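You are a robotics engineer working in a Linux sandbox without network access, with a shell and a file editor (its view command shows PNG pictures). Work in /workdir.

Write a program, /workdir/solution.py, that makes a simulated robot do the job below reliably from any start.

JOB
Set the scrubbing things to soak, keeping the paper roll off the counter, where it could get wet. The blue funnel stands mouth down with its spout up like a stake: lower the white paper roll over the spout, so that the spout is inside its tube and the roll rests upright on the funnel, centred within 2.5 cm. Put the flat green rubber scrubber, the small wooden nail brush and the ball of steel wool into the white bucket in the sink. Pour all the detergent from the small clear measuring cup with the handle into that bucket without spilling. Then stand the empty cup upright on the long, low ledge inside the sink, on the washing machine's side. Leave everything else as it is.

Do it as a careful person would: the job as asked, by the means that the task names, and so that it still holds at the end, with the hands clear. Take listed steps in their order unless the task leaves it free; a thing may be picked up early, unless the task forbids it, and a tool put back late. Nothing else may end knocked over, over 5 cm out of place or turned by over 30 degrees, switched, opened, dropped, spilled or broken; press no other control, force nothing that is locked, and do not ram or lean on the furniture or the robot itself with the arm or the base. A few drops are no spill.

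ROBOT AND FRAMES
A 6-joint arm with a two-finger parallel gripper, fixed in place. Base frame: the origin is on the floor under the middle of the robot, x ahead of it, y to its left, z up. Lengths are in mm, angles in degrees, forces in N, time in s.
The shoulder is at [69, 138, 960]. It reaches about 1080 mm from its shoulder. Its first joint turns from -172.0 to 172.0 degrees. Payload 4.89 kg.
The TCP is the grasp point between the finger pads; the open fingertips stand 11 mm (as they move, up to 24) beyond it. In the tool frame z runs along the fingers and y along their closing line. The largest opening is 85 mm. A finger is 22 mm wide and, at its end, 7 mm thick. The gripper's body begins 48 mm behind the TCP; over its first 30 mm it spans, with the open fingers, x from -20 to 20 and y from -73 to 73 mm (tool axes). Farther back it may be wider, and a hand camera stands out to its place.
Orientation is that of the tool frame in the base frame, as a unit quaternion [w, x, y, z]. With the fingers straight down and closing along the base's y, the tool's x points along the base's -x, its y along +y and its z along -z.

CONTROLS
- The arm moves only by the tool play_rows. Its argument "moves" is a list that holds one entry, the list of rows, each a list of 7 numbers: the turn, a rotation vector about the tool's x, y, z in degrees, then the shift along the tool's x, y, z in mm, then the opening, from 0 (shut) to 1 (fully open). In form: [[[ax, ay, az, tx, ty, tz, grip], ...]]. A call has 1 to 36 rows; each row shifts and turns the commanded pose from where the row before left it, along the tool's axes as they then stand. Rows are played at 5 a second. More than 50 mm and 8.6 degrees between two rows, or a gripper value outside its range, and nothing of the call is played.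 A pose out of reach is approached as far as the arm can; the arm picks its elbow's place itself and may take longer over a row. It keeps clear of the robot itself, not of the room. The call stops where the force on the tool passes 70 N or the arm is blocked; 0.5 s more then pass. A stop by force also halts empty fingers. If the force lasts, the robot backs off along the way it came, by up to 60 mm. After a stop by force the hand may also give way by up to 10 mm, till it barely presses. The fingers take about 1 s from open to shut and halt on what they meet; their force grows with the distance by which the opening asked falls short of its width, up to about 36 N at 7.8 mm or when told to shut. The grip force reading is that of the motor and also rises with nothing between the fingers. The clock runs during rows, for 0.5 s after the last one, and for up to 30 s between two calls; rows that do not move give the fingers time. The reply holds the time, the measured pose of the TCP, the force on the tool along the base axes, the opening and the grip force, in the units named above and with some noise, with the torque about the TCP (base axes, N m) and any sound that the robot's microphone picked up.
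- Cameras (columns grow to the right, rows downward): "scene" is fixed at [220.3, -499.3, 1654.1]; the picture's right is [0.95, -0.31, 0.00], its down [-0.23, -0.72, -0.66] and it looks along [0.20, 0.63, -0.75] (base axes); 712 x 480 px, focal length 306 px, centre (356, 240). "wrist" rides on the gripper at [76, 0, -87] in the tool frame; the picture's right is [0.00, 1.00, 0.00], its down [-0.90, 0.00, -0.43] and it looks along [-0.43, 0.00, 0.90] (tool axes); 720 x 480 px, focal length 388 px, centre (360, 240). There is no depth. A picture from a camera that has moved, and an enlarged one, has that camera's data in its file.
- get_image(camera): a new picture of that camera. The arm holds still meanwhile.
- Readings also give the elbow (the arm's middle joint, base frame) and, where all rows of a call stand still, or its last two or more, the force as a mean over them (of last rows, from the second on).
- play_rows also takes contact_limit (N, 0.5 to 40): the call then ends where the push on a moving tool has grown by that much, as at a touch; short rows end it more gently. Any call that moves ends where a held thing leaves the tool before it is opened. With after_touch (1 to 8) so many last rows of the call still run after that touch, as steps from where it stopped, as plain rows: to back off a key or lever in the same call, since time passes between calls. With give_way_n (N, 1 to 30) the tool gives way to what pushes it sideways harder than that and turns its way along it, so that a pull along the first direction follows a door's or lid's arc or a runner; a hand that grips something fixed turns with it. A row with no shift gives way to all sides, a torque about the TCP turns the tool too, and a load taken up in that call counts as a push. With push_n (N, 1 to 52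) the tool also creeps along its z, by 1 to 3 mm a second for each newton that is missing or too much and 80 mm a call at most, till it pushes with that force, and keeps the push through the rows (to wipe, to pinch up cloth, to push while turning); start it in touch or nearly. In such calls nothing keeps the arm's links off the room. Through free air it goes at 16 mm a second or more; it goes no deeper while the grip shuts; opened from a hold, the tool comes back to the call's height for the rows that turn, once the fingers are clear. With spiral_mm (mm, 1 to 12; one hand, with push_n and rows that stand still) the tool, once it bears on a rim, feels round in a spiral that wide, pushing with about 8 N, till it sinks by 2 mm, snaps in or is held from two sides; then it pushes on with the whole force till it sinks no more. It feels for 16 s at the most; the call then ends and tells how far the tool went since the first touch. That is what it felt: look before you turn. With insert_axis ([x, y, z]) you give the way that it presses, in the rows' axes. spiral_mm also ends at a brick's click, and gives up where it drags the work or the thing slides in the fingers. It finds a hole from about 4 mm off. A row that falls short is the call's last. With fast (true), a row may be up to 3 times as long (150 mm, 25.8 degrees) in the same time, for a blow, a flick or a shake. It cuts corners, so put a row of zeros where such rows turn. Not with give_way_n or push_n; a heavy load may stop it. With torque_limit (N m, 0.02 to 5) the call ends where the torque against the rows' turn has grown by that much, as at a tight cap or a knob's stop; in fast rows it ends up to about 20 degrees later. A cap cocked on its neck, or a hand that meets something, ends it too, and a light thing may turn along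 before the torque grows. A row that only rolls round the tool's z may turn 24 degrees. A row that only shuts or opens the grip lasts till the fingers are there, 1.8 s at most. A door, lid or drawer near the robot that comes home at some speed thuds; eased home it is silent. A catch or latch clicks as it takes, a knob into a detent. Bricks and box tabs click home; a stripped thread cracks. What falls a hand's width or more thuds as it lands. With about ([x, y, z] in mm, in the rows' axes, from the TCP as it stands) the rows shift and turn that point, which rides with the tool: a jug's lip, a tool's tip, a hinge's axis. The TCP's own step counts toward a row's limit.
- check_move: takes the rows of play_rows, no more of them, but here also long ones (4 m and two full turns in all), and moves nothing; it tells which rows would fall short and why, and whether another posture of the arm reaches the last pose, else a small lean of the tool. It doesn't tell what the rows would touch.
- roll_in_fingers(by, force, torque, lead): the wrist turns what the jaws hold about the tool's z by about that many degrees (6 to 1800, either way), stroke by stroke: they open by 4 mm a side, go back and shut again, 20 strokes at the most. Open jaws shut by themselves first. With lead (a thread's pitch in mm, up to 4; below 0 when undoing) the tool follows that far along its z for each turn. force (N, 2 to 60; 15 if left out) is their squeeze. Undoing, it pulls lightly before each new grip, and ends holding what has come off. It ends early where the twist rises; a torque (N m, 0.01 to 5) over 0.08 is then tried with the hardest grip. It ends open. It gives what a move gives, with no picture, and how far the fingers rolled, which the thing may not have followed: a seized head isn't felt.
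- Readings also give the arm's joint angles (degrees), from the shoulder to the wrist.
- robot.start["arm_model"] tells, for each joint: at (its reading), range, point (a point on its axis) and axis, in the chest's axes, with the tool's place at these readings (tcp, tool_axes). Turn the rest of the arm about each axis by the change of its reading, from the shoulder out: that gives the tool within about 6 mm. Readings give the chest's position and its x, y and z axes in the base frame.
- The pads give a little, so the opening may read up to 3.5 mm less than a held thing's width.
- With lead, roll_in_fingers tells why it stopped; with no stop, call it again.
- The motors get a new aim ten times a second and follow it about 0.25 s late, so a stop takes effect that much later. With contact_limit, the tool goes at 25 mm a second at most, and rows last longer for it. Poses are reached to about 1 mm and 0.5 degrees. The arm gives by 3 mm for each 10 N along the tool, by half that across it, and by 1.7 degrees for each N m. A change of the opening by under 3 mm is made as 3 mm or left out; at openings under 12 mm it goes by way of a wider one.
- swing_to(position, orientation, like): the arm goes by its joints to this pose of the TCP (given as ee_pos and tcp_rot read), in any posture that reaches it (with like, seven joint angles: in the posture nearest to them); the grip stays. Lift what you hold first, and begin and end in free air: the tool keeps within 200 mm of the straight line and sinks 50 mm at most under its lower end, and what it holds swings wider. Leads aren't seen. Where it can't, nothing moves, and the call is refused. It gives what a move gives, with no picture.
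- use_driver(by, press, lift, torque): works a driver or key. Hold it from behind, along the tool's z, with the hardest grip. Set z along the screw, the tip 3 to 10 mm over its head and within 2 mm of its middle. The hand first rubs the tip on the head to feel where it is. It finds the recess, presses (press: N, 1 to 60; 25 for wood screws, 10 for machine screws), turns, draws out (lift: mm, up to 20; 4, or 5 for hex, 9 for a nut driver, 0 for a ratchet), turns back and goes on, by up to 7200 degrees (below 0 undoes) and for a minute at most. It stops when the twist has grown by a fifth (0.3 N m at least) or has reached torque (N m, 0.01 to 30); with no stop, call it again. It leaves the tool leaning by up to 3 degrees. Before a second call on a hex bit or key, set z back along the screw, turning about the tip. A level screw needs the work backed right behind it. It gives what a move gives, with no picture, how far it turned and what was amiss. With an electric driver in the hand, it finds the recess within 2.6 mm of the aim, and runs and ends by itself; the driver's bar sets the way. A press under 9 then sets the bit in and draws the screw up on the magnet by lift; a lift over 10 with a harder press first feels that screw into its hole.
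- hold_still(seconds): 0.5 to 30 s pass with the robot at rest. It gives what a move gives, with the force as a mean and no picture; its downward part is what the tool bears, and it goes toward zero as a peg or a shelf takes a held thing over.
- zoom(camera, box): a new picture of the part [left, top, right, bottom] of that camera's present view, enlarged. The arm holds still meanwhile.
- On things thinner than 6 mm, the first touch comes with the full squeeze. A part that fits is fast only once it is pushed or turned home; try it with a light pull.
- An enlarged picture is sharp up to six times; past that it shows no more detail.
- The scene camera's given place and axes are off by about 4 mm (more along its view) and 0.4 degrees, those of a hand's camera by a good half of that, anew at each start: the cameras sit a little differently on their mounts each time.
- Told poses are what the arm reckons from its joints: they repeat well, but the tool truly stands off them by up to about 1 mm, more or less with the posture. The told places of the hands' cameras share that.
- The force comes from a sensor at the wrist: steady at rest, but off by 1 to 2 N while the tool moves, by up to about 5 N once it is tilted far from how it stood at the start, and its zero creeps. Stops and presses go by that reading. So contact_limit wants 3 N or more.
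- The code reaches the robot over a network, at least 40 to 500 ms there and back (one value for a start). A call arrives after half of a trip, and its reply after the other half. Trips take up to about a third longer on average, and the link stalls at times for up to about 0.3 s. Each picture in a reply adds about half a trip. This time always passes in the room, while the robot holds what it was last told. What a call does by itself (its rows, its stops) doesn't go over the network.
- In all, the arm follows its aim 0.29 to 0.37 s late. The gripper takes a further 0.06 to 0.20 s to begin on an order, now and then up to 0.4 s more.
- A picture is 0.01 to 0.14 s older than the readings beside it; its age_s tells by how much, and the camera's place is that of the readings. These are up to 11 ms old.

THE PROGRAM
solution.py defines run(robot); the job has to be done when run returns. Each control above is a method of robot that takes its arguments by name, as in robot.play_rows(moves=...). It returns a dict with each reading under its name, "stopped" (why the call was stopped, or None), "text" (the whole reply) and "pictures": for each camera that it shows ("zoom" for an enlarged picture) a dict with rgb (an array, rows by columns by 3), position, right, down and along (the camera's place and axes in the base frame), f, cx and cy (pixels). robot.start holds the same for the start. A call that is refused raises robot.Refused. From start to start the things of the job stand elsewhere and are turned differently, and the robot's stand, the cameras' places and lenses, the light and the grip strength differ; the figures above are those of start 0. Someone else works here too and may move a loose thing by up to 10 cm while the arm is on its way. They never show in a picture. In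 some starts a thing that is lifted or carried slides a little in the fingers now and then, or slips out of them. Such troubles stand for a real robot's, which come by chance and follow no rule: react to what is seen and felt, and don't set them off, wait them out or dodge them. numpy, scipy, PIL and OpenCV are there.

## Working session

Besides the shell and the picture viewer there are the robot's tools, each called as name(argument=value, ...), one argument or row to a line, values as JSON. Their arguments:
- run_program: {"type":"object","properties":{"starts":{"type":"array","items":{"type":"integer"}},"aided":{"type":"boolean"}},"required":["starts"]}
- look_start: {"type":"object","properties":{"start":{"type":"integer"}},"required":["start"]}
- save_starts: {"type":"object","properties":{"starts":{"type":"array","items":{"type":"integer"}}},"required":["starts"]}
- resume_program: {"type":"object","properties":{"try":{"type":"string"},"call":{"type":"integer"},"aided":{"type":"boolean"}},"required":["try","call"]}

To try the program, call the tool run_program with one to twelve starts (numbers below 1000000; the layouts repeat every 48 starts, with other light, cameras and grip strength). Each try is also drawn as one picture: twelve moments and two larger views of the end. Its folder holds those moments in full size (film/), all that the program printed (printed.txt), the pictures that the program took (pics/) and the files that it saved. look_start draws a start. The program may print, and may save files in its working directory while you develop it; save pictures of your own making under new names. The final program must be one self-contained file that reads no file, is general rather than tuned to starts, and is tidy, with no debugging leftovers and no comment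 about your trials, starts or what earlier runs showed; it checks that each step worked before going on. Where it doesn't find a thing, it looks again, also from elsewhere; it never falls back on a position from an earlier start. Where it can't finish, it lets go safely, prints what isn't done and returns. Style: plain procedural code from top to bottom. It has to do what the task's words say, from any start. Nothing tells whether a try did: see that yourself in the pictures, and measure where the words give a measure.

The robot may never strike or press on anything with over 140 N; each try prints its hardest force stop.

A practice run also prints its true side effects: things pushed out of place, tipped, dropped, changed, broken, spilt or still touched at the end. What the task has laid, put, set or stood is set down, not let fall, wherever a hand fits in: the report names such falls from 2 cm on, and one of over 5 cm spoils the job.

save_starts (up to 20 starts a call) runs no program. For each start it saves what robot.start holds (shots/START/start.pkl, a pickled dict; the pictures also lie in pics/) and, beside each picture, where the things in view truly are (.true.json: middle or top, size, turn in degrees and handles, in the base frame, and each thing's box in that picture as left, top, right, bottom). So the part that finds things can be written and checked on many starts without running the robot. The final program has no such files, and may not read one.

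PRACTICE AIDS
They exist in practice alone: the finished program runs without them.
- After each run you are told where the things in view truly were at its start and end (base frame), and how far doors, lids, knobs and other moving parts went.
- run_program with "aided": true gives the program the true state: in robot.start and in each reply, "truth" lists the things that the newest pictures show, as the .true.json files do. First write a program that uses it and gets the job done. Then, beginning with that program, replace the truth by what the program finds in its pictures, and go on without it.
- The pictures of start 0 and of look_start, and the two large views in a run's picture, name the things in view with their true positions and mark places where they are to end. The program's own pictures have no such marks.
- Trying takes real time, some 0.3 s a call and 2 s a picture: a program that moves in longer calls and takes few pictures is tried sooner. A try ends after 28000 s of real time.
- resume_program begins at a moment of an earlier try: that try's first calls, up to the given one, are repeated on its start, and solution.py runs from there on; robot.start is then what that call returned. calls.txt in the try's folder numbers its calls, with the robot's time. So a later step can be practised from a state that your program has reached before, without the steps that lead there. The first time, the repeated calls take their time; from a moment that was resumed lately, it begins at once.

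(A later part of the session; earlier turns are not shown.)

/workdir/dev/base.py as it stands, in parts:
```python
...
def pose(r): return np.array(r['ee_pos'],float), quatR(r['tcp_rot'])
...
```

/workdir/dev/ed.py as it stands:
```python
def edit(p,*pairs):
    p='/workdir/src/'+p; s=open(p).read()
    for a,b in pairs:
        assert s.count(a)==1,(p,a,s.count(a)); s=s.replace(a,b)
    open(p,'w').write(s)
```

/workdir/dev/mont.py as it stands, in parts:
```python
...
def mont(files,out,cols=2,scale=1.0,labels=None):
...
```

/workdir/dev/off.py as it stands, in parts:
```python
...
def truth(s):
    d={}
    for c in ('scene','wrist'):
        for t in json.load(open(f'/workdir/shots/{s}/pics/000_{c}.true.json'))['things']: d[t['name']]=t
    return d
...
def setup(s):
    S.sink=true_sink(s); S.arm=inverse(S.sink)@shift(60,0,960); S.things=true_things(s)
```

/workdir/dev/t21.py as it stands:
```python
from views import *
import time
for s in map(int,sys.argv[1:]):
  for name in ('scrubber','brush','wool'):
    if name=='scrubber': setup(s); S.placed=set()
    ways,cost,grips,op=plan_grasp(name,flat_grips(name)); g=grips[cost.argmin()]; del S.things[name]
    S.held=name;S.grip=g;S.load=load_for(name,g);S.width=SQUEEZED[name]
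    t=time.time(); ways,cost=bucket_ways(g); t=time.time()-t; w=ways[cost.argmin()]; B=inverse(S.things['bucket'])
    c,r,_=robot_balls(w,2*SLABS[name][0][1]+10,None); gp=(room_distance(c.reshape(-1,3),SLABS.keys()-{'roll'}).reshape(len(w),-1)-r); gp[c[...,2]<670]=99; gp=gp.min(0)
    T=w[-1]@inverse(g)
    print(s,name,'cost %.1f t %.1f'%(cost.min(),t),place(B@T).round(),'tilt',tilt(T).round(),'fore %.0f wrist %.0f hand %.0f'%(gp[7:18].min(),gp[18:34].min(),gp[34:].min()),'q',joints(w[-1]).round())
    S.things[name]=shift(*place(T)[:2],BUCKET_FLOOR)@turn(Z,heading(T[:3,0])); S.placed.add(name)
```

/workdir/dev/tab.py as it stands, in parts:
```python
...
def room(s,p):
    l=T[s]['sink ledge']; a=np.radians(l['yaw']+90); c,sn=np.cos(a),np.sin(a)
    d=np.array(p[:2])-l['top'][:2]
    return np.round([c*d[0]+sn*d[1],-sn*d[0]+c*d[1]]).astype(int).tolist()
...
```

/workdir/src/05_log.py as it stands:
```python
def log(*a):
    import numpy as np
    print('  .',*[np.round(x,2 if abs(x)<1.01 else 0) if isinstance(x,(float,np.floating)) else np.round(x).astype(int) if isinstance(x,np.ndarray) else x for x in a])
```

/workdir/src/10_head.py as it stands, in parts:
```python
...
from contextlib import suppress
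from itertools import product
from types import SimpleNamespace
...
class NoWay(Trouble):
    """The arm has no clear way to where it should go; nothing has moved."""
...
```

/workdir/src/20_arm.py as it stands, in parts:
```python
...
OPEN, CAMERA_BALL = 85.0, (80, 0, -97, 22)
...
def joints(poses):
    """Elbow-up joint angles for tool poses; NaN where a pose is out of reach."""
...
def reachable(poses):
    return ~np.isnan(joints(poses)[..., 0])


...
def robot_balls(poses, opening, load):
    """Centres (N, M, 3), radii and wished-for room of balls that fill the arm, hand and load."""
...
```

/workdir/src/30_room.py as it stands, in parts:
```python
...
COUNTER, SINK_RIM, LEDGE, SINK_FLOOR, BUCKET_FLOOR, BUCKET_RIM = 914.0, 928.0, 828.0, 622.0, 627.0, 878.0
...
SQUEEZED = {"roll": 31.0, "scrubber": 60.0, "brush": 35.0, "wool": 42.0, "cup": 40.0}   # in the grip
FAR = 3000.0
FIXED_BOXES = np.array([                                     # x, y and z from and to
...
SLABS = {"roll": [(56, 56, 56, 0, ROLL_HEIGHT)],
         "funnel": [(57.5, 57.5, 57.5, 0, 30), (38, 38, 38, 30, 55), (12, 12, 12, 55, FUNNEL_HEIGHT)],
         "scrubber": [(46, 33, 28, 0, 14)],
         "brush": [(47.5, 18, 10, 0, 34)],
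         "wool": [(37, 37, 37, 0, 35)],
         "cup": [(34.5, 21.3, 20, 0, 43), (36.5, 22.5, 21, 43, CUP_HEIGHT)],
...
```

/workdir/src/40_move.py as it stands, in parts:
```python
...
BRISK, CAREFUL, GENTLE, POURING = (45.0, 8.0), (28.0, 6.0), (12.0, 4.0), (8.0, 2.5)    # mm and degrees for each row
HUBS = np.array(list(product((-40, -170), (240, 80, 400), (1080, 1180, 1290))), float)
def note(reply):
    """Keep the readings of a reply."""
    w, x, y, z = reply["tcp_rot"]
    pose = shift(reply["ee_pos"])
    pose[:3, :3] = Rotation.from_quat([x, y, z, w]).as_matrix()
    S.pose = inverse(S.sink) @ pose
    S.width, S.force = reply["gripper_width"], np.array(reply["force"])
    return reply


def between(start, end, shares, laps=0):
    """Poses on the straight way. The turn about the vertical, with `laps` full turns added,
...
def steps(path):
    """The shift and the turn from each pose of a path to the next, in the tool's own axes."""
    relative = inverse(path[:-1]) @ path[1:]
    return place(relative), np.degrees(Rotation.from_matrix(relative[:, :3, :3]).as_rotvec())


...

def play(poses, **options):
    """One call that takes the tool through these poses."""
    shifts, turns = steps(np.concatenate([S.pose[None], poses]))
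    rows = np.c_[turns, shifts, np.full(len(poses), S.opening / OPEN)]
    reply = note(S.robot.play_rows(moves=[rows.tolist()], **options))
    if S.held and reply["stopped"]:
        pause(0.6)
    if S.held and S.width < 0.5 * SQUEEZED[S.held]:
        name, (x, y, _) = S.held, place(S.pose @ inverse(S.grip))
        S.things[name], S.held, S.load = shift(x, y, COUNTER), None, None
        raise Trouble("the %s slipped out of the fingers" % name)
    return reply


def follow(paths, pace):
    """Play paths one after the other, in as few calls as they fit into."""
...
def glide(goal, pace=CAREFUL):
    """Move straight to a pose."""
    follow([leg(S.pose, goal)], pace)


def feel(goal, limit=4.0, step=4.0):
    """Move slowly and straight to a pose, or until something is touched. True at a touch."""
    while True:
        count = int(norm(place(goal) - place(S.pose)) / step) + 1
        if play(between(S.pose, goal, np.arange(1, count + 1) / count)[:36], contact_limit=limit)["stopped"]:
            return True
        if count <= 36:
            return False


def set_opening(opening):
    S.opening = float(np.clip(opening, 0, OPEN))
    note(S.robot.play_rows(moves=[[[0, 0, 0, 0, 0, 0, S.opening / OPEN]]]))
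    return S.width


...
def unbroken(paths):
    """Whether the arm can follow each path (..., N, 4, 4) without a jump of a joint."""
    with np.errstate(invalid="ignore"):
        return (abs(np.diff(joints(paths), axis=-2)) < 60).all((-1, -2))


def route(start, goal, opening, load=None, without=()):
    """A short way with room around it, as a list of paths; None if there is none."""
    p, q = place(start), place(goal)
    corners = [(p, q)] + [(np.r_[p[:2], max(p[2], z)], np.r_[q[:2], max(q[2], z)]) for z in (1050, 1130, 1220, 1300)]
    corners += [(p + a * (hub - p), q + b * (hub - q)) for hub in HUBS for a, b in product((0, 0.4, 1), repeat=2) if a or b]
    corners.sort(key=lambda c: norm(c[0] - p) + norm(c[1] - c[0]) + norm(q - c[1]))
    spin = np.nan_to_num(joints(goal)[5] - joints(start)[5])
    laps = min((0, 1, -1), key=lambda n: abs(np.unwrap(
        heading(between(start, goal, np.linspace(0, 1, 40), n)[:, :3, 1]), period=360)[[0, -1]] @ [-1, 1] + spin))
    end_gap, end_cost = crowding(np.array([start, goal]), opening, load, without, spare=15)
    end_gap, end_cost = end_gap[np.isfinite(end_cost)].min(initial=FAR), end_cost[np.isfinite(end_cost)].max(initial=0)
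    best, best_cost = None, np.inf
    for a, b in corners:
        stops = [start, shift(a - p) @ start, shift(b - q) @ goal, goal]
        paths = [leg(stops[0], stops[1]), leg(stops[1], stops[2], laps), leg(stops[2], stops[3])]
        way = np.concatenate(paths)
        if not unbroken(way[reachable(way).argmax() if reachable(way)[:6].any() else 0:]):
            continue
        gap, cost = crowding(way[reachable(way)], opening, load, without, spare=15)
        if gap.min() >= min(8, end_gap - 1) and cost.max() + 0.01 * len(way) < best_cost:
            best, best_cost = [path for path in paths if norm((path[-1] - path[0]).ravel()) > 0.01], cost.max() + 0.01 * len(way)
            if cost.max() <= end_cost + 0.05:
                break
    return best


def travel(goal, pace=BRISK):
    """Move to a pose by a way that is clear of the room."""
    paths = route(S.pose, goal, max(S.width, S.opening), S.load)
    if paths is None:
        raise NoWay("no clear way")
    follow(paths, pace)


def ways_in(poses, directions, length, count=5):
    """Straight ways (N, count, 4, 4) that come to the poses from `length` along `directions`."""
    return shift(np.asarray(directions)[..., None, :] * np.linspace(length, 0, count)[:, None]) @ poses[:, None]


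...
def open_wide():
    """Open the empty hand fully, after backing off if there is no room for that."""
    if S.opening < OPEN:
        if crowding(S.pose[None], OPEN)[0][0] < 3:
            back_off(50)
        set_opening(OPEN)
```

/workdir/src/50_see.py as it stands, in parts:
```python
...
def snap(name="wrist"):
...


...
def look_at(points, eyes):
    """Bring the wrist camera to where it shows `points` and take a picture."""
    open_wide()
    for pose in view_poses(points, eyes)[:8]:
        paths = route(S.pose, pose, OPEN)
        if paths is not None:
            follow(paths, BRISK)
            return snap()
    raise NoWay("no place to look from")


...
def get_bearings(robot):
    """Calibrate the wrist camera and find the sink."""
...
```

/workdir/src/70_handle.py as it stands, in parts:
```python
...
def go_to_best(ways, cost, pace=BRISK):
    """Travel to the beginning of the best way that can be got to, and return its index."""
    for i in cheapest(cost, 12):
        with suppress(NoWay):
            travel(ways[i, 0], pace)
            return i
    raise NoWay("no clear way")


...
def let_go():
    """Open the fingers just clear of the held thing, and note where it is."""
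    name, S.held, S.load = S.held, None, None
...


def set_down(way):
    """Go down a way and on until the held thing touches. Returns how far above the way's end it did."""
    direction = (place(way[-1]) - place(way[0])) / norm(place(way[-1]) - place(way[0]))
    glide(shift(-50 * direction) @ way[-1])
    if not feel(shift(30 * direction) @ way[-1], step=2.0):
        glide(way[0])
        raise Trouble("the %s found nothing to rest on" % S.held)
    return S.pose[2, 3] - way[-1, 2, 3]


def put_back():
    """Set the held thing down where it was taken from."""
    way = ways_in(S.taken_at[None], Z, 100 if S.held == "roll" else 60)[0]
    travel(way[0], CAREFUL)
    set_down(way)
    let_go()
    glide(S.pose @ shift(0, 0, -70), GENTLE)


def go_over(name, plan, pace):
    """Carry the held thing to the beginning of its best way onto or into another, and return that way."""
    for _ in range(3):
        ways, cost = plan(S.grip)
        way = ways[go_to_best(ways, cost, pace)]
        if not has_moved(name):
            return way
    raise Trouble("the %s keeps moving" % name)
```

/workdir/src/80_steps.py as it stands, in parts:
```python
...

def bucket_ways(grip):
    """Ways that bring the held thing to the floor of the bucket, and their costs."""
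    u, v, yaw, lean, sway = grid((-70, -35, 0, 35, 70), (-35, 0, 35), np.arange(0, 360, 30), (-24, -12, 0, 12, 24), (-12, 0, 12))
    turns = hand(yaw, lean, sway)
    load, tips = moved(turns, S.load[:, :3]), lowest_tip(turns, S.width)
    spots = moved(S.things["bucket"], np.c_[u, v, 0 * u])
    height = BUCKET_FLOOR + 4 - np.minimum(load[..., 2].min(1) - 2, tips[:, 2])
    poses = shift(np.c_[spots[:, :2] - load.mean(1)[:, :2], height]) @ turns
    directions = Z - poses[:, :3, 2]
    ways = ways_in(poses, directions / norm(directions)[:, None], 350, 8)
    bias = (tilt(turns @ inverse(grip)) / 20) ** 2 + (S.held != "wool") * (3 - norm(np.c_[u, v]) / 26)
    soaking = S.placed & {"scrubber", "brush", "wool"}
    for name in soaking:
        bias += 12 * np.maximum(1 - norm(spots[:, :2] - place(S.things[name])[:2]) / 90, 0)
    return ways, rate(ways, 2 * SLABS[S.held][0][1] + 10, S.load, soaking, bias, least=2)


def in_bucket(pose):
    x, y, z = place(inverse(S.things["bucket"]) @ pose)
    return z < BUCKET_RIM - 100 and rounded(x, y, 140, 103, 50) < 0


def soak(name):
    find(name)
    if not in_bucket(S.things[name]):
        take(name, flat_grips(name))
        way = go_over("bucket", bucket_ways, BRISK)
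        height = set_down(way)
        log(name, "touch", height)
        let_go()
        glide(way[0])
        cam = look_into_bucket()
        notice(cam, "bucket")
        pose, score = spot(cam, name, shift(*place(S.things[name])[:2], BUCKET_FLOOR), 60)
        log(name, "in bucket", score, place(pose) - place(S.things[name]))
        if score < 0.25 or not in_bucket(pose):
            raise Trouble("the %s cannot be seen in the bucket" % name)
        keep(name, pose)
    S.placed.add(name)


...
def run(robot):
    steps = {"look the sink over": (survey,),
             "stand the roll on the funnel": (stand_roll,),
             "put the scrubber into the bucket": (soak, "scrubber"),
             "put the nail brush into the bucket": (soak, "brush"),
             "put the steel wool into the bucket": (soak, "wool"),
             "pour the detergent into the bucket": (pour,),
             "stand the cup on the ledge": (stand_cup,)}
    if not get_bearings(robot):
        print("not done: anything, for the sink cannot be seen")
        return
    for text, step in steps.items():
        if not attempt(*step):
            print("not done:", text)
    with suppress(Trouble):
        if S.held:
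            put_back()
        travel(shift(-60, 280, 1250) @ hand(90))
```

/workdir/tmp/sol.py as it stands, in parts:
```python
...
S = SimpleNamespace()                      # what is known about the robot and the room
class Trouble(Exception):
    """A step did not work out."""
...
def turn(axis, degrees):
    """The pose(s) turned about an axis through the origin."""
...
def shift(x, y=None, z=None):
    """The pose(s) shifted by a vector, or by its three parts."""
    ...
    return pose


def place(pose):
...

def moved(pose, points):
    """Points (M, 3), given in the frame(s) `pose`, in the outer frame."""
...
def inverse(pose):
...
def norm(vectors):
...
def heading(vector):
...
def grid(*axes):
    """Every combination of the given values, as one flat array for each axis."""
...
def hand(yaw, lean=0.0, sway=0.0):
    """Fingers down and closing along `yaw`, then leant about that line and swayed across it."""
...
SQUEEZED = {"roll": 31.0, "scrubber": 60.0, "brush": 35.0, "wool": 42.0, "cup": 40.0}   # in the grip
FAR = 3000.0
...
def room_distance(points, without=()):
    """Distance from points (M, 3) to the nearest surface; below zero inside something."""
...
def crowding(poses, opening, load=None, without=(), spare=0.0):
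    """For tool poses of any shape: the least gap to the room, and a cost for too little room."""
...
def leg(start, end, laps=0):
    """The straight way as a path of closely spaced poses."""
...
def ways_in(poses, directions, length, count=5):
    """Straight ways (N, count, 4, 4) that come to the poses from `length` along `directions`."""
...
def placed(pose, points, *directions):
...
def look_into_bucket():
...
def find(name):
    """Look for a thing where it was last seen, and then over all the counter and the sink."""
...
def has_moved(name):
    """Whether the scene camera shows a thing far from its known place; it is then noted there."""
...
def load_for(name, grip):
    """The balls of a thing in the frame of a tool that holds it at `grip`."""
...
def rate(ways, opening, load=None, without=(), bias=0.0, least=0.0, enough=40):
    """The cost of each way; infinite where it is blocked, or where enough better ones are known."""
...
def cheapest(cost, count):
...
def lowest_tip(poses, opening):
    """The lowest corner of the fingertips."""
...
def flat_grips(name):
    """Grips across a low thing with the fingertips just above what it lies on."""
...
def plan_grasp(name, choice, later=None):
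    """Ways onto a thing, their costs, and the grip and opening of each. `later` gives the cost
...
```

```bash
cd /workdir/dev; python3 - <<'E'
from ed import edit
s=open('../src/80_steps.py').read()
old=s[s.index('def bucket_ways'):s.index('def in_bucket')]
edit('80_steps.py',(old,'''def ways_to_floor(grip, u, v, yaw, lean, sway):
    """Ways that bring the held thing to places on the bucket's floor, and their costs."""
    turns = hand(yaw, lean, sway)
    load, tips = moved(turns, S.load[:, :3]), lowest_tip(turns, S.width)
    spots = moved(S.things["bucket"], np.c_[u, v, 0 * u])
    height = BUCKET_FLOOR + 4 - np.minimum(load[..., 2].min(1) - 2, tips[:, 2])
    poses = shift(np.c_[spots[:, :2] - load.mean(1)[:, :2], height]) @ turns
    directions = Z - poses[:, :3, 2]
    ways = ways_in(poses, directions / norm(directions)[:, None], 350, 12)
    settling = height + load.mean(1)[:, 2] - BUCKET_FLOOR - 4 - SLABS[S.held][0][4] / 2
    bias = (settling / 9) ** 2 + (S.held != "wool") * (2 - norm(np.c_[u, v]) / 50)     # the middle is kept for the last
    soaking = S.placed & set(SCRUBBING)
    for name in soaking:
        bias += 7 * np.maximum(1 - norm(spots[:, :2] - place(S.things[name])[:2]) / 90, 0)
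    return ways, rate(ways, 2 * SLABS[S.held][0][1] + 10, S.load, soaking, bias, least=2)


def bucket_ways(grip):
    """The same for a coarse choice of places and leans, and then a fine one about the best."""
    coarse = np.array(grid((-70, -35, 0, 35, 70), (-35, 0, 35), np.arange(0, 360, 30), np.arange(-24, 25, 12), (-14, 0, 14)))
    best = coarse[:, cheapest(ways_to_floor(grip, *coarse)[1], 10)]
    fine = np.array(grid((-15, 0, 15), (-12, 0, 12), (-12, 0, 12), (-5, 0, 5), (-5, 0, 5)))
    return ways_to_floor(grip, *np.hstack([coarse[:, :1]] + [fine + column[:, None] for column in best.T]))


'''))
edit('30_room.py',('FAR = 3000.0','SCRUBBING = ("scrubber", "brush", "wool")\nFAR = 3000.0'))
E
sed -i "s/'tilt',tilt(T).round(),/'tilt',tilt(T).round(),'grip %.0f'%(180-tilt(g)),/" t21.py
OMP_NUM_THREADS=1 python3 t21.py 11 25 0 9 20 27 19 22
```

```text
11 scrubber cost 7.3 t 1.4 [-49. -37. 647.] tilt 21.0 grip 36 fore 8 wrist 8 hand 6 q [-52.  44. 104. 129.  86.  39.]
11 brush cost 10.7 t 1.2 [-94.   4. 657.] tilt 34.0 grip 12 fore 14 wrist 15 hand 12 q [-52.  41. 109. 130.  78.  -7.]
11 wool cost 17.3 t 0.7 [-62.  -9. 646.] tilt 26.0 grip 0 fore 7 wrist 4 hand 11 q [-52.  46. 100. 122.  82.  38.]
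25 scrubber cost 1.8 t 1.3 [ 14. -46. 636.] tilt 7.0 grip 36 fore 24 wrist 17 hand 19 q [-39.  51.  92. 119. 107. -33.]
25 brush cost 0.7 t 1.3 [-83. -25. 634.] tilt 9.0 grip 12 fore 21 wrist 17 hand 11 q [ -38.   50.   94.  129.   87. -132.]
25 wool cost 4.4 t 1.1 [ 23.  11. 638.] tilt 12.0 grip 12 fore 18 wrist 13 hand 9 q [-38.  52.  92. 133. 112. 117.]
0 scrubber cost 1.8 t 1.3 [ 14. -46. 636.] tilt 7.0 grip 36 fore 19 wrist 17 hand 19 q [  3.  50.  95. 121. 108. -35.]
0 brush cost 1.2 t 1.3 [-70. -16. 635.] tilt 14.0 grip 0 fore 20 wrist 20 hand 16 q [  4.  49.  96. 131.  89. -86.]
0 wool cost 4.2 t 1.3 [ 25.   9. 643.] tilt 20.0 grip 0 fore 19 wrist 18 hand 15 q [  3.  50.  94. 135. 107. -45.]
9 scrubber cost 3.0 t 1.2 [-72.   1. 642.] tilt 15.0 grip 24 fore 14 wrist 16 hand 11 q [-54.  56.  78. 119.  94. -50.]
9 brush cost 7.4 t 1.2 [ 15. -16. 638.] tilt 14.0 grip 12 fore 6 wrist 6 hand 12 q [-57.  58.  75. 119. 106.  94.]
9 wool cost 7.4 t 1.2 [-69. -57. 651.] tilt 35.0 grip 12 fore 21 wrist 16 hand 11 q [-55.  56.  77. 107.  94. -55.]
20 scrubber cost 4.2 t 1.4 [-55. -33. 641.] tilt 13.0 grip 36 fore 11 wrist 12 hand 10 q [ -9.  44. 107. 130. 103. -20.]
20 brush cost 9.5 t 1.3 [-83. -28. 650.] tilt 24.0 grip 48 fore 20 wrist 14 hand 8 q [-12.  43. 106. 124.  90.  -0.]
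20 wool cost 8.9 t 1.4 [ 22. -19. 650.] tilt 32.0 grip 12 fore 7 wrist 9 hand 9 q [-14.  45. 105. 136. 107. -88.]
27 scrubber cost 2.6 t 1.2 [-70. -34. 640.] tilt 12.0 grip 36 fore 14 wrist 14 hand 8 q [-54.  59.  72. 106.  89.   2.]
27 brush cost 2.8 t 1.2 [  8. -43. 642.] tilt 40.0 grip 36 fore 20 wrist 17 hand 23 q [-54.  58.  72. 113. 104. 103.]
27 wool cost 6.7 t 1.1 [-70.  -4. 640.] tilt 15.0 grip 0 fore 14 wrist 13 hand 6 q [ -52.   59.   73.  117.   94. -127.]
19 scrubber cost 1.7 t 1.4 [-56. -47. 639.] tilt 11.0 grip 24 fore 19 wrist 18 hand 12 q [  9.  45. 104. 130.  92. 148.]
19 brush cost 2.3 t 1.4 [ 33. -26. 638.] tilt 11.0 grip 30 fore 21 wrist 16 hand 16 q [  9.  46. 104. 133. 112.  -9.]
19 wool cost 3.5 t 1.3 [-83.   9. 638.] tilt 11.0 grip 12 fore 26 wrist 16 hand 7 q [  8.  47. 102. 141.  84. -83.]
22 scrubber cost 1.8 t 1.2 [ 14. -46. 636.] tilt 7.0 grip 36 fore 19 wrist 17 hand 19 q [ 49.  54.  85. 115. 107. -34.]
22 brush cost 0.9 t 1.2 [-82.  15. 635.] tilt 14.0 grip 28 fore 20 wrist 16 hand 15 q [ 48.  53.  86. 128.  80. -46.]
22 wool cost 4.2 t 1.3 [ 25.   9. 643.] tilt 20.0 grip 0 fore 18 wrist 18 hand 13 q [ 49.  54.  84. 129. 107. -44.]
```

```bash
cd /workdir/dev; python3 - <<'E'
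from ed import edit
edit('80_steps.py',("(settling / 9) ** 2 + (S.held != \"wool\") * (2 - norm(np.c_[u, v]) / 50)","(settling / 13) ** 2 + (S.held != \"wool\") * (1 - norm(np.c_[u, v]) / 100)"),("bias += 7 *","bias += 4 *"))
E
cat > t21.py <<'E'
from views import *
import time
for s in map(int,sys.argv[1:]):
  out=[]
  for name in ('scrubber','brush','wool'):
    if name=='scrubber': setup(s); S.placed=set()
    ways,cost,grips,op=plan_grasp(name,flat_grips(name)); g=grips[cost.argmin()]; del S.things[name]
    S.held=name;S.grip=g;S.load=load_for(name,g);S.width=SQUEEZED[name]
    t=time.time(); ways,cost=bucket_ways(g); t=time.time()-t; w=ways[cost.argmin()]; B=inverse(S.things['bucket'])
    w=leg(w[0],shift(-8*Z)@w[-1])
    c,r,_=robot_balls(w,2*SLABS[name][0][1]+10,None); gp=(room_distance(c.reshape(-1,3),SLABS.keys()-{'roll'}).reshape(len(w),-1)-r); gp[c[...,2]<680]=99; gp=gp.min(0)
    T=shift(4*Z)@w[-1]@inverse(g)
    near=min([norm((place(T)-place(S.things[n]))[:2]) for n in S.placed],default=0)
    out.append('%s up%2.0f d%3.0f g %2.0f %2.0f %2.0f'%(name[:2],moved(T,[[0,0,SLABS[name][0][4]/2]])[0,2]-627-SLABS[name][0][4]/2,near,gp[7:18].min(),gp[18:34].min(),gp[34:].min()))
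    S.things[name]=shift(*place(T)[:2],BUCKET_FLOOR)@turn(Z,heading(T[:3,0])); S.placed.add(name)
  print('%2d'%s,'yaw %3.0f'%heading(S.things['bucket'][:3,0]),' | '.join(out),flush=True)
E
export OMP_NUM_THREADS=1; (python3 t21.py $(seq 0 17) > ../tmp/a.txt &  python3 t21.py $(seq 18 35) > ../tmp/b.txt; wait); cat ../tmp/a.txt ../tmp/b.txt
```

```text
 0 yaw -84 sc up 5 d  0 g 14 16 18 | br up 3 d 90 g 15 15 14 | wo up10 d 56 g 14 16 15
 1 yaw -84 sc up 9 d  0 g 19 20 15 | br up 2 d 58 g 10 11 10 | wo up13 d 88 g 12 15 15
 2 yaw -84 sc up10 d  0 g 12 10 12 | br up 6 d 35 g 13 10 10 | wo up12 d 49 g 10 10  6
 3 yaw -84 sc up 9 d  0 g 24 20 15 | br up 9 d 90 g 15 16 20 | wo up 8 d 66 g 24 14 10
 4 yaw -84 sc up 4 d  0 g 13 17 13 | br up17 d 93 g  9 14 20 | wo up 8 d 41 g 15 17  7
 5 yaw -84 sc up 2 d  0 g 17 16 11 | br up 5 d 60 g 12 15 11 | wo up10 d 95 g 12 12 13
 6 yaw -84 sc up 5 d  0 g 13 16 18 | br up 0 d 87 g 25 18 10 | wo up 7 d 58 g 11 12  8
 7 yaw -84 sc up 9 d  0 g 16 20 15 | br up 6 d 95 g 12 15 12 | wo up10 d 62 g 19 14 10
 8 yaw -84 sc up 5 d  0 g 12 16 18 | br up 3 d 90 g 14 15 14 | wo up10 d 50 g 10 12 13
 9 yaw -84 sc up12 d  0 g 10 13 14 | br up24 d 97 g 10 14  8 | wo up 9 d 11 g  9 12  5
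10 yaw -84 sc up 5 d  0 g 11 16 18 | br up 5 d 90 g 12 17  8 | wo up11 d 60 g 10 15 10
11 yaw  -1 sc up15 d  0 g  4  0  6 | br up23 d 61 g 10  7 10 | wo up13 d 31 g  3 -4  9
12 yaw -84 sc up 5 d  0 g 13 16 18 | br up 7 d 82 g 25 20 11 | wo up 7 d 58 g 12 12  8
13 yaw -84 sc up 5 d  0 g 14 16 18 | br up14 d 96 g 23 27 15 | wo up 5 d 59 g 15 15 14
14 yaw -84 sc up 5 d  0 g 11 16 18 | br up 8 d 89 g 16 17 16 | wo up 3 d 57 g  8 11  7
15 yaw -84 sc up 9 d  0 g 17 12 17 | br up 5 d 47 g 10 16  9 | wo up18 d 98 g  8 13  8
16 yaw -84 sc up 9 d  0 g 19 20 15 | br up 2 d 58 g 10 11 10 | wo up 8 d 88 g 11 14 15
17 yaw -84 sc up 5 d  0 g 13 14 18 | br up 4 d 75 g 21 18  9 | wo up 3 d 57 g 10 11  7
18 yaw -84 sc up 5 d  0 g 16 16 18 | br up 3 d 90 g 17 15 14 | wo up 5 d 58 g 14 14 14
19 yaw -84 sc up 7 d  0 g 18 13 11 | br up11 d 97 g 26 21 16 | wo up 8 d 58 g 23 13  8
20 yaw -84 sc up10 d  0 g  7  8  8 | br up17 d 29 g 15 12  7 | wo up16 d 63 g  6  7  7
21 yaw -84 sc up 9 d  0 g 24 20 15 | br up 8 d 83 g 13 13 11 | wo up 8 d 66 g 22 14 10
22 yaw -84 sc up 5 d  0 g 14 16 18 | br up 3 d114 g 15 13 15 | wo up10 d 56 g 13 16 13
23 yaw -84 sc up 9 d  0 g 13 12 17 | br up 9 d 73 g 11 14 15 | wo up 8 d 46 g  9 16  7
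24 yaw -84 sc up 5 d  0 g 10 14 18 | br up 5 d 78 g 12 19 12 | wo up16 d 68 g 10 17 14
25 yaw -84 sc up 5 d  0 g 19 16 18 | br up 2 d100 g 16 11 12 | wo up 8 d 57 g 15 12 10
26 yaw -84 sc up 9 d  0 g 21 20 15 | br up 6 d 94 g 12 16 13 | wo up 8 d 66 g 19 14 10
27 yaw -84 sc up 9 d  0 g  8 10  6 | br up 7 d 78 g 14 14 22 | wo up 8 d 29 g  8 11  6
28 yaw -84 sc up 5 d  0 g 10 14 18 | br up11 d 86 g 20 17 10 | wo up 4 d 55 g  8 12 14
29 yaw -84 sc up 5 d  0 g 17 16 18 | br up 3 d 90 g 17 15 14 | wo up 4 d 46 g 11 13 14
30 yaw -84 sc up10 d  0 g 12 15 11 | br up 7 d 85 g 15 13  9 | wo up 9 d 51 g 12 17  6
31 yaw -84 sc up 9 d  0 g 24 20 15 | br up 6 d 94 g 17 16 12 | wo up 7 d 62 g 19 17 15
32 yaw -84 sc up 9 d  0 g 18 20 14 | br up 6 d 86 g 11 14 18 | wo up 5 d 60 g 11 10  8
33 yaw -84 sc up 2 d  0 g 17 16 11 | br up 5 d 60 g 12 15 11 | wo up 3 d 97 g 11 11  7
34 yaw -84 sc up 5 d  0 g 14 16 18 | br up 4 d 82 g 16 14 10 | wo up 5 d 58 g 12 14 14
35 yaw -84 sc up10 d  0 g 14 15 11 | br up 3 d 45 g 13 14 11 | wo up15 d 77 g 14 14  9
```

```bash
cd /workdir/dev; python3 - <<'E'
from ed import edit
edit('40_move.py',('''        if play(between(S.pose, goal, np.arange(1, count + 1) / count)[:36], contact_limit=limit)["stopped"]:
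            return True
        if count <= 36:
            return False
''','''        stopped = play(between(S.pose, goal, np.arange(1, count + 1) / count)[:36], contact_limit=limit)["stopped"]
        if stopped and "arm was blocked" in stopped:
            raise Trouble("the arm met something")
        if stopped or count <= 36:
            return bool(stopped)
'''),
('''    S.width, S.force = reply["gripper_width"], np.array(reply["force"])
''','''    S.width = reply["gripper_width"]
    log_reply(reply)
'''),
('''    if S.opening < OPEN:
        if crowding''','''    if S.opening < OPEN and not S.held:
        if crowding'''))
edit('50_see.py',("paths = route(S.pose, pose, OPEN)","paths = route(S.pose, pose, OPEN, S.load)"))
edit('70_handle.py',('''    """Go down a way and on until the held thing touches. Returns how far above the way's end it did."""
    direction = (place(way[-1]) - place(way[0])) / norm(place(way[-1]) - place(way[0]))
    glide(shift(-50 * direction) @ way[-1])
    if not feel(shift(30 * direction) @ way[-1], step=2.0):
        glide(way[0])
        raise Trouble("the %s found nothing to rest on" % S.held)
    return S.pose[2, 3] - way[-1, 2, 3]
''','''    """Go down a way, and on as far as the arm has room, until the held thing touches."""
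    direction = (place(way[-1]) - place(way[0])) / norm(place(way[-1]) - place(way[0]))
    beyond = shift(np.arange(0, 31, 2)[:, None] * direction) @ way[-1]
    centres, radii, _ = robot_balls(beyond, S.width, None)
    gaps = room_distance(centres.reshape(-1, 3)).reshape(len(beyond), -1) - radii
    roomy = np.cumprod(gaps[1:, radii > 40].min(1) > 3)
    glide(shift(-50 * direction) @ way[-1])
    if not feel(beyond[roomy.sum()], step=2.0) and roomy.all():
        raise Trouble("the %s found nothing to rest on" % S.held)
    log(S.held, "touch", S.pose[2, 3] - way[-1, 2, 3], "limit", 2 * roomy.sum())


def in_the_air():
    """Whether the held thing is well above everything that is known to be under it."""
    lowered = moved(shift([-8 * Z, -16 * Z, -24 * Z]) @ S.pose, S.load[:, :3])
    return room_distance(lowered.reshape(-1, 3)).min() > 2
'''),
('''        if not has_moved(name):
            return way
''','''        if not has_moved(name):
            return way
        if S.held in SCRUBBING:
            find(name)
'''))
edit('80_steps.py',('''        height = set_down(way)
        log(name, "touch", height)
        let_go()
''','''        try:
            set_down(way)
            if in_the_air():
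                raise Trouble("the hand met something above the bucket's floor")
            let_go()
        finally:
            glide(way[0])
'''),('''        glide(way[0])
        cam = look_into_bucket()
''','''        cam = look_into_bucket()
'''),
('''    height = set_down(way)
    log("cup touch", height)
    if height > 30:
        glide(way[0])
        raise Trouble("the cup met something above the ledge")
''','''    set_down(way)
    if in_the_air():
        raise Trouble("the cup met something above the ledge")
'''))
open('../src/05_log.py','w').write('''def log(*a):
    import numpy as np
    print('  .',*[np.round(x,2 if abs(x)<1.01 else 0) if isinstance(x,(float,np.floating)) else np.round(x).astype(int) if isinstance(x,np.ndarray) else x for x in a])
def log_reply(r):
    for t in r['text'].split('\\n'):
        if 'leant' in t or (t.startswith('stopped') and 'touch' not in t and 'grown' not in t) or 'sound' in t or 'heard' in t: print('  !',r['time_s'],t[:110])
''')
E
cat > x_t.py <<'E'


def run(robot):
    get_bearings(robot)
    for rows in ([[0,0,0,0,0,50,1],[0,0,0,0,50,0,1]], [[0,0,0,0,0,-50,1],[0,0,0,900,0,0,1],[0,0,0,-900,0,0,1]],[[0,0,0,-900,0,0,1]],[[0,0,100,0,0,0,1],[0,0,100,0,0,0,1],[0,100,0,0,0,0,1]],[[0,-100,0,0,0,0,1],[0,-70,0,0,0,0,1]]):
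        r=robot.check_move(moves=[rows]); print({k:v for k,v in r.items() if k!='pictures'})
    r=robot.play_rows(moves=[[[0,0,0,0,0,40,1]]*1]); 
    set_opening(0); S.things={}
    travel(shift(-185,100,990)@hand(0)); r=play(between(S.pose,shift(-50*Z)@S.pose,np.linspace(.05,1,20)),contact_limit=4); print(r['text'][-400:],r['stopped'])
E
./mk.sh dev/x_t.py
```

```text
1310 solution.py
```

run_program(
  starts=[0],
)

```text
start 0: the program ran to its end; ended at 12 s after 9 calls; force stops 0; side effects: none; picture: runs/028_start0/film.png
truly, at the start (base frame, mm): kitchen roll middle [451.0, -331.0, 1029.0], turned 13.0 degrees; funnel middle [608.0, -354.0, 976.0], turned -3.0 degrees; silicone scrubber middle [885.0, 294.0, 935.0], turned -90.0 degrees; bucket middle [653.0, 108.0, 751.0], turned -84.0 degrees; nail brush middle [430.0, 361.0, 931.0], turned -171.0 degrees; steel scourer middle [572.0, 378.0, 931.0], turned 60.0 degrees; measuring cup middle [707.0, 420.0, 957.0], turned -13.0 degrees; sink ledge top [600.0, -208.0, 828.0], turned -90.0 degrees
truly, at the end (base frame, mm): kitchen roll middle [451.0, -331.0, 1029.0], turned 13.0 degrees; funnel middle [608.0, -354.0, 976.0], turned -3.0 degrees; silicone scrubber middle [885.0, 294.0, 935.0], turned -90.0 degrees; bucket middle [653.0, 108.0, 751.0], turned -84.0 degrees; nail brush middle [430.0, 361.0, 931.0], turned -171.0 degrees; steel scourer middle [572.0, 378.0, 931.0], turned 60.0 degrees; measuring cup middle [707.0, 420.0, 957.0], turned -13.0 degrees; sink ledge top [600.0, -208.0, 828.0], turned -90.0 degrees; bucket handle middle [667.0, -27.0, 886.0], turned to -0.0 degrees (shut 0.0, open 164.0); tall plastic cup middle [665.0, -103.0, 695.0],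 turned -90.0 degrees; hand soap pump middle [775.0, -186.0, 976.0], slid to -0.0 (shut 0.0, open 9.0); hand soap bottle middle [776.0, -189.0, 894.0], turned -86.0 degrees; castile soap pump middle [846.0, -154.0, 980.0], slid to -0.0 (shut 0.0, open 9.0); castile soap bottle middle [851.0, -155.0, 897.0], turned -90.0 degrees
truly, parts that move: bucket handle turns from 0 (shut) to 164 (open) degrees: -0 at the start, -0 to -0 on the way, -0 at the end; hand soap pump slides from 0 (shut) to 9 (open) mm: -0 at the start, -0 to -0 on the way, -0 at the end; castile soap pump slides from 0 (shut) to 9 (open) mm: -0 at the start, -0 to -0 on the way, -0 at the end; swivel spout turns from -35 (shut) to 60 (open) degrees: 35.5 at the start, 35.5 to 35.5 on the way, 35.5 at the end
{'stopped': None, 'text': 'every row is in reach', 'every row is in reach': ''}
{'stopped': None, 'text': "would fall short: row 2, 3 (row 2: the arm can't take that pose from this posture; short by 658.0 mm and 0.0 degrees; another posture of the arm reaches the last pose)", 'would fall short': "row 2, 3 (row 2: the arm can't take that pose from this posture; short by 658.0 mm and 0.0 degrees; another posture of the arm reaches the last pose)"}
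{'stopped': None, 'text': 'would fall short: row 1 (row 1: joint 3 at its end (1 is at the shoulder); short by 542.0 mm and 0.0 degrees; no clear posture reaches the last pose from here)', 'would fall short': 'row 1 (row 1: joint 3 at its end (1 is at the shoulder); short by 542.0 mm and 0.0 degrees; no clear posture reaches the last pose from here)'}
{'stopped': None, 'text': 'would fall short: row 2, 3 (row 2: joint 6 at its end (1 is at the shoulder); short by 1.0 mm and 21.0 degrees; another posture of the arm reaches the last pose)', 'would fall short': 'row 2, 3 (row 2: joint 6 at its end (1 is at the shoulder); short by 1.0 mm and 21.0 degrees; another posture of the arm reaches the last pose)'}
{'stopped': None, 'text': 'would fall short: row 2 (row 2: joint 2 at its end (1 is at the shoulder); short by 1.0 mm and 19.0 degrees; another posture of the arm reaches the last pose)', 'would fall short': 'row 2 (row 2: joint 2 at its end (1 is at the shoulder); short by 1.0 mm and 19.0 degrees; another posture of the arm reaches the last pose)'}
  ! 12.3 stopped in row 18: the force on the tool changed by as much as was asked; the commanded pose now lies on the r
.5
joint angles: [-38.3, -13.8, 0.0, 131.0, 117.1, 90.3, 51.6]
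elbow: [-15.1, 67.9, 1373.0]
joints allow a turn about the tool's z of: [120.0, -220.0]
chest position: [-0.2, -0.1, 959.9]
chest axes: [[1.0, 0.0, 0.0], [0.0, 1.0, 0.0], [0.0, 0.0, 1.0]]
stopped in row 18: the force on the tool changed by as much as was asked; the commanded pose now lies on the row's line, as far along as the tool got stopped in row 18: the force on the tool changed by as much as was asked; the commanded pose now lies on the row's line, as far along as the tool got
```

```bash
cd /workdir/dev; cat ../runs/021_start*/printed.txt; python3 - <<'E'
from ed import edit
s=open('../src/40_move.py').read()
edit('40_move.py',
('''def play(poses, **options):
    """One call that takes the tool through these poses."""
    shifts, turns = steps(np.concatenate([S.pose[None], poses]))
    rows = np.c_[turns, shifts, np.full(len(poses), S.opening / OPEN)]
    reply = note(S.robot.play_rows(moves=[rows.tolist()], **options))
''','''def rows_for(poses):
    shifts, turns = steps(np.concatenate([S.pose[None], poses]))
    return np.c_[turns, shifts, np.full(len(poses), S.opening / OPEN)].tolist()


def play(poses, **options):
    """One call that takes the tool through these poses."""
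    reply = note(S.robot.play_rows(moves=[rows_for(poses)], **options))
'''),
(s[s.index('def route('):s.index('def ways_in(')],'''def routes(start, goal, opening, load):
    """Short ways with room around them, each as a list of paths, the best first."""
    p, q = place(start), place(goal)
    corners = [(p, q)] + [(np.r_[p[:2], max(p[2], z)], np.r_[q[:2], max(q[2], z)]) for z in (1050, 1130, 1220, 1300)]
    corners += [(p + a * (hub - p), q + b * (hub - q)) for hub in HUBS for a, b in product((0, 0.4, 1), repeat=2) if a or b]
    corners.sort(key=lambda c: norm(c[0] - p) + norm(c[1] - c[0]) + norm(q - c[1]))
    spin = np.nan_to_num(joints(goal)[5] - joints(start)[5])
    laps = min((0, 1, -1), key=lambda n: abs(np.unwrap(
        heading(between(start, goal, np.linspace(0, 1, 40), n)[:, :3, 1]), period=360)[[0, -1]] @ [-1, 1] + spin))
    end_gap, end_cost = crowding(np.array([start, goal]), opening, load, spare=15)
    end_gap, end_cost = end_gap[np.isfinite(end_cost)].min(initial=FAR), end_cost[np.isfinite(end_cost)].max(initial=0)
    tighter = []
    for a, b in corners:
        stops = [start, shift(a - p) @ start, shift(b - q) @ goal, goal]
        paths = [leg(stops[0], stops[1]), leg(stops[1], stops[2], laps), leg(stops[2], stops[3])]
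        way = np.concatenate(paths)
        if not unbroken(way[reachable(way).argmax() if reachable(way)[:6].any() else 0:]):
            continue
        gap, cost = crowding(way[reachable(way)], opening, load, spare=15)
        if gap.min() >= min(8, end_gap - 1):
            tighter.append((cost.max() + 0.01 * len(way), [path for path in paths if norm((path[-1] - path[0]).ravel()) > 0.01]))
            if cost.max() <= end_cost + 0.05:
                yield tighter.pop(np.argmin([entry[0] for entry in tighter]))[1]
    yield from (paths for _, paths in sorted(tighter, key=lambda entry: entry[0]))


def arm_agrees(path):
    """Whether the arm, which keeps clear of its own body, would follow a path all the way."""
    poses = path[np.linspace(0, len(path) - 1, min(len(path), 36)).round().astype(int)]
    with suppress(S.robot.Refused):
        reply = S.robot.check_move(moves=[rows_for(poses)])
        if "would fall short" in reply: log(reply["text"])
        return "would fall short" not in reply
    return True


def travel(way, pace=BRISK):
    """Move to the first pose of a way, by a route that is clear of the room."""
    for paths in islice(routes(S.pose, way[0], max(S.width, S.opening), S.load), 3):
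        if arm_agrees(np.concatenate(paths + [way])):
            return follow(paths, pace)
    raise NoWay("no clear way")


'''))
edit('10_head.py',("from itertools import product","from itertools import islice, product"))
edit('50_see.py',('''        paths = route(S.pose, pose, OPEN, S.load)
        if paths is not None:
            follow(paths, BRISK)
            return snap()
''','''        with suppress(NoWay):
            travel([pose])
            return snap()
'''))
edit('70_handle.py',("travel(ways[i, 0], pace)","travel(ways[i], pace)"),("travel(way[0], CAREFUL)","travel(way, CAREFUL)"))
edit('80_steps.py',("travel(shift(-60, 280, 1250) @ hand(90))","travel([shift(-60, 280, 1250) @ hand(90)])"))
edit('05_log.py',("'touch' not in t and 'grown' not in t","'as was asked' not in t"))
E
python3 - <<'E'
import cv2,glob,sys
sys.path.insert(0,'/workdir/dev')
from mont import mont
ims=[cv2.imread(sorted(glob.glob(f'/workdir/runs/022_start{s}/pics/*_wrist.png'))[-1]) for s in (1,11,20,29)]
mont(ims,'/workdir/tmp/m.png',2,1)
E
```

```text
  . roll touch 9.0
  . roll off [-1 -5 55]
  . scrubber touch -4.0
  . scrubber in bucket 0.94 [ -4   0 -10]
  . brush touch -8.0
  . brush in bucket 0.89 [  3  13 -15]
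  . wool touch 11.0
  . wool in bucket 0.68 [  2   7 -22]
trouble: no clear way
trouble: the hand cannot be set on the cup
trouble: the hand cannot be set on the cup
trouble: the hand cannot be set on the cup
not done: pour the detergent into the bucket
trouble: the emptied cup is not in the hand
trouble: the emptied cup is not in the hand
trouble: the emptied cup is not in the hand
trouble: the emptied cup is not in the hand
not done: stand the cup on the ledge
  . roll touch 8.0
  . roll off [ 8 -2 55]
  . scrubber touch 0.46
  . scrubber in bucket 0.94 [ -4   1 -24]
trouble: the brush is nowhere to be seen
trouble: the brush is nowhere to be seen
trouble: the brush is nowhere to be seen
trouble: the brush is nowhere to be seen
not done: put the nail brush into the bucket
  . wool touch -4.0
  . wool in bucket 0.56 [ -5  -9 -21]
trouble: the hand cannot be set on the cup
trouble: the hand cannot be set on the cup
trouble: the hand cannot be set on the cup
trouble: the hand cannot be set on the cup
not done: pour the detergent into the bucket
trouble: the emptied cup is not in the hand
trouble: the emptied cup is not in the hand
trouble: the emptied cup is not in the hand
trouble: the emptied cup is not in the hand
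not done: stand the cup on the ledge
```

View /workdir/tmp/m.png

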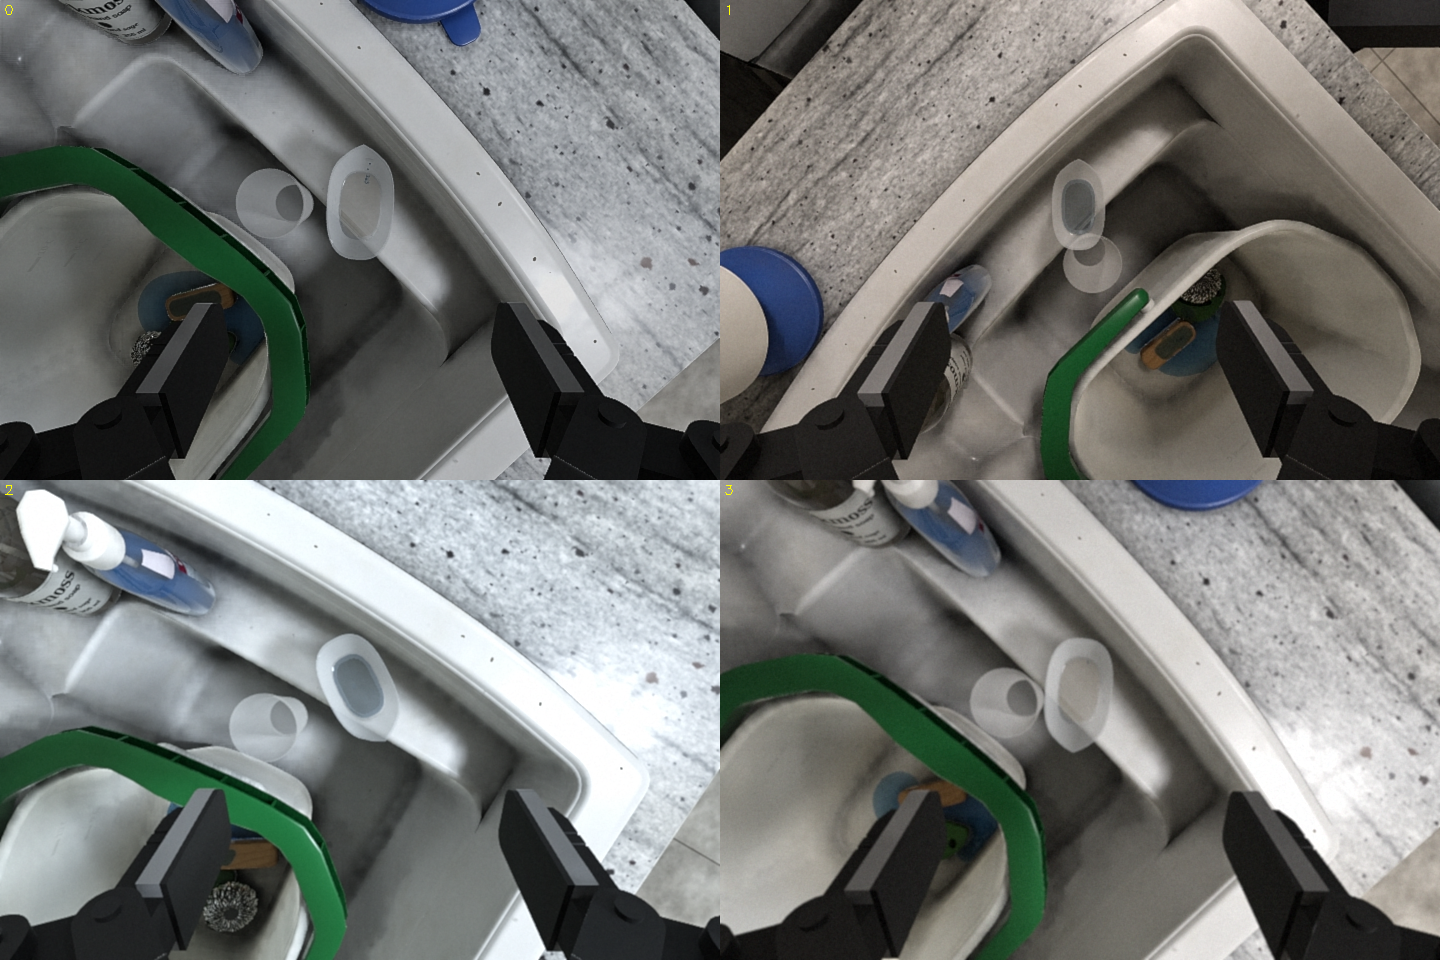

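```bash
cd /workdir/dev; cat > t23.py <<'E'
from views import *
print(truth(11)['measuring cup'])
ims=[]
for s in (1,11,20,29):
    fs=sorted(glob.glob(f'/workdir/runs/022_start{s}/pics/*_wrist.png'))
    ims+=[cv2.imread(fs[-2])[100:480,170:550],cv2.resize(cv2.imread(fs[-1])[120:280,280:440],(380,380),interpolation=cv2.INTER_CUBIC)]
    print(open(f'/workdir/runs/022_start{s}/calls.txt').read().split('\n')[-22:-9])
mont(ims,'../tmp/m.png',4,1)
E
python3 t23.py
```

```text
{'name': 'measuring cup', 'centre': [866.0, -122.0, 957.0], 'size': [73.0, 45.0, 86.0], 'yaw': -178.0, 'tilt': 0, 'foot_top_z': [914.0, 1000.0], 'box': [270, 404, 307, 480]}
['92 258.2 s play_rows', '93 260.6 s play_rows', '94 263.3 s play_rows', '95 269.5 s play_rows', '96 273.9 s play_rows', '97 274.1 s get_image', '98 281.5 s play_rows', '99 288.1 s play_rows', '100 291.8 s hold_still', '101 299.9 s play_rows', '102 300.0 s get_image', '103 304.9 s play_rows', '104 306.9 s play_rows']
['91 260.7 s play_rows', '92 262.6 s play_rows', '93 265.1 s play_rows', '94 270.4 s play_rows', '95 270.5 s get_image', '96 278.0 s play_rows', '97 284.3 s play_rows', '98 287.9 s hold_still', '99 295.8 s play_rows', '100 295.9 s get_image', '101 301.2 s play_rows', '102 305.2 s play_rows', '103 307.1 s play_rows']
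['98 262.9 s play_rows', '99 266.4 s play_rows', '100 268.5 s play_rows', '101 271.0 s play_rows', '102 281.2 s play_rows', '103 281.3 s get_image', '104 288.4 s play_rows', '105 294.9 s play_rows', '106 298.4 s hold_still', '107 306.4 s play_rows', '108 306.4 s get_image', '109 311.4 s play_rows', '110 313.3 s play_rows']
['105 310.7 s play_rows', '106 313.4 s play_rows', '107 319.1 s play_rows', '108 319.5 s get_image', '109 327.5 s play_rows', '110 334.0 s play_rows', '111 337.9 s hold_still', '112 342.6 s play_rows', '113 347.3 s play_rows', '114 347.6 s get_image', '115 356.2 s play_rows', '116 362.7 s play_rows', '117 364.8 s play_rows']
```

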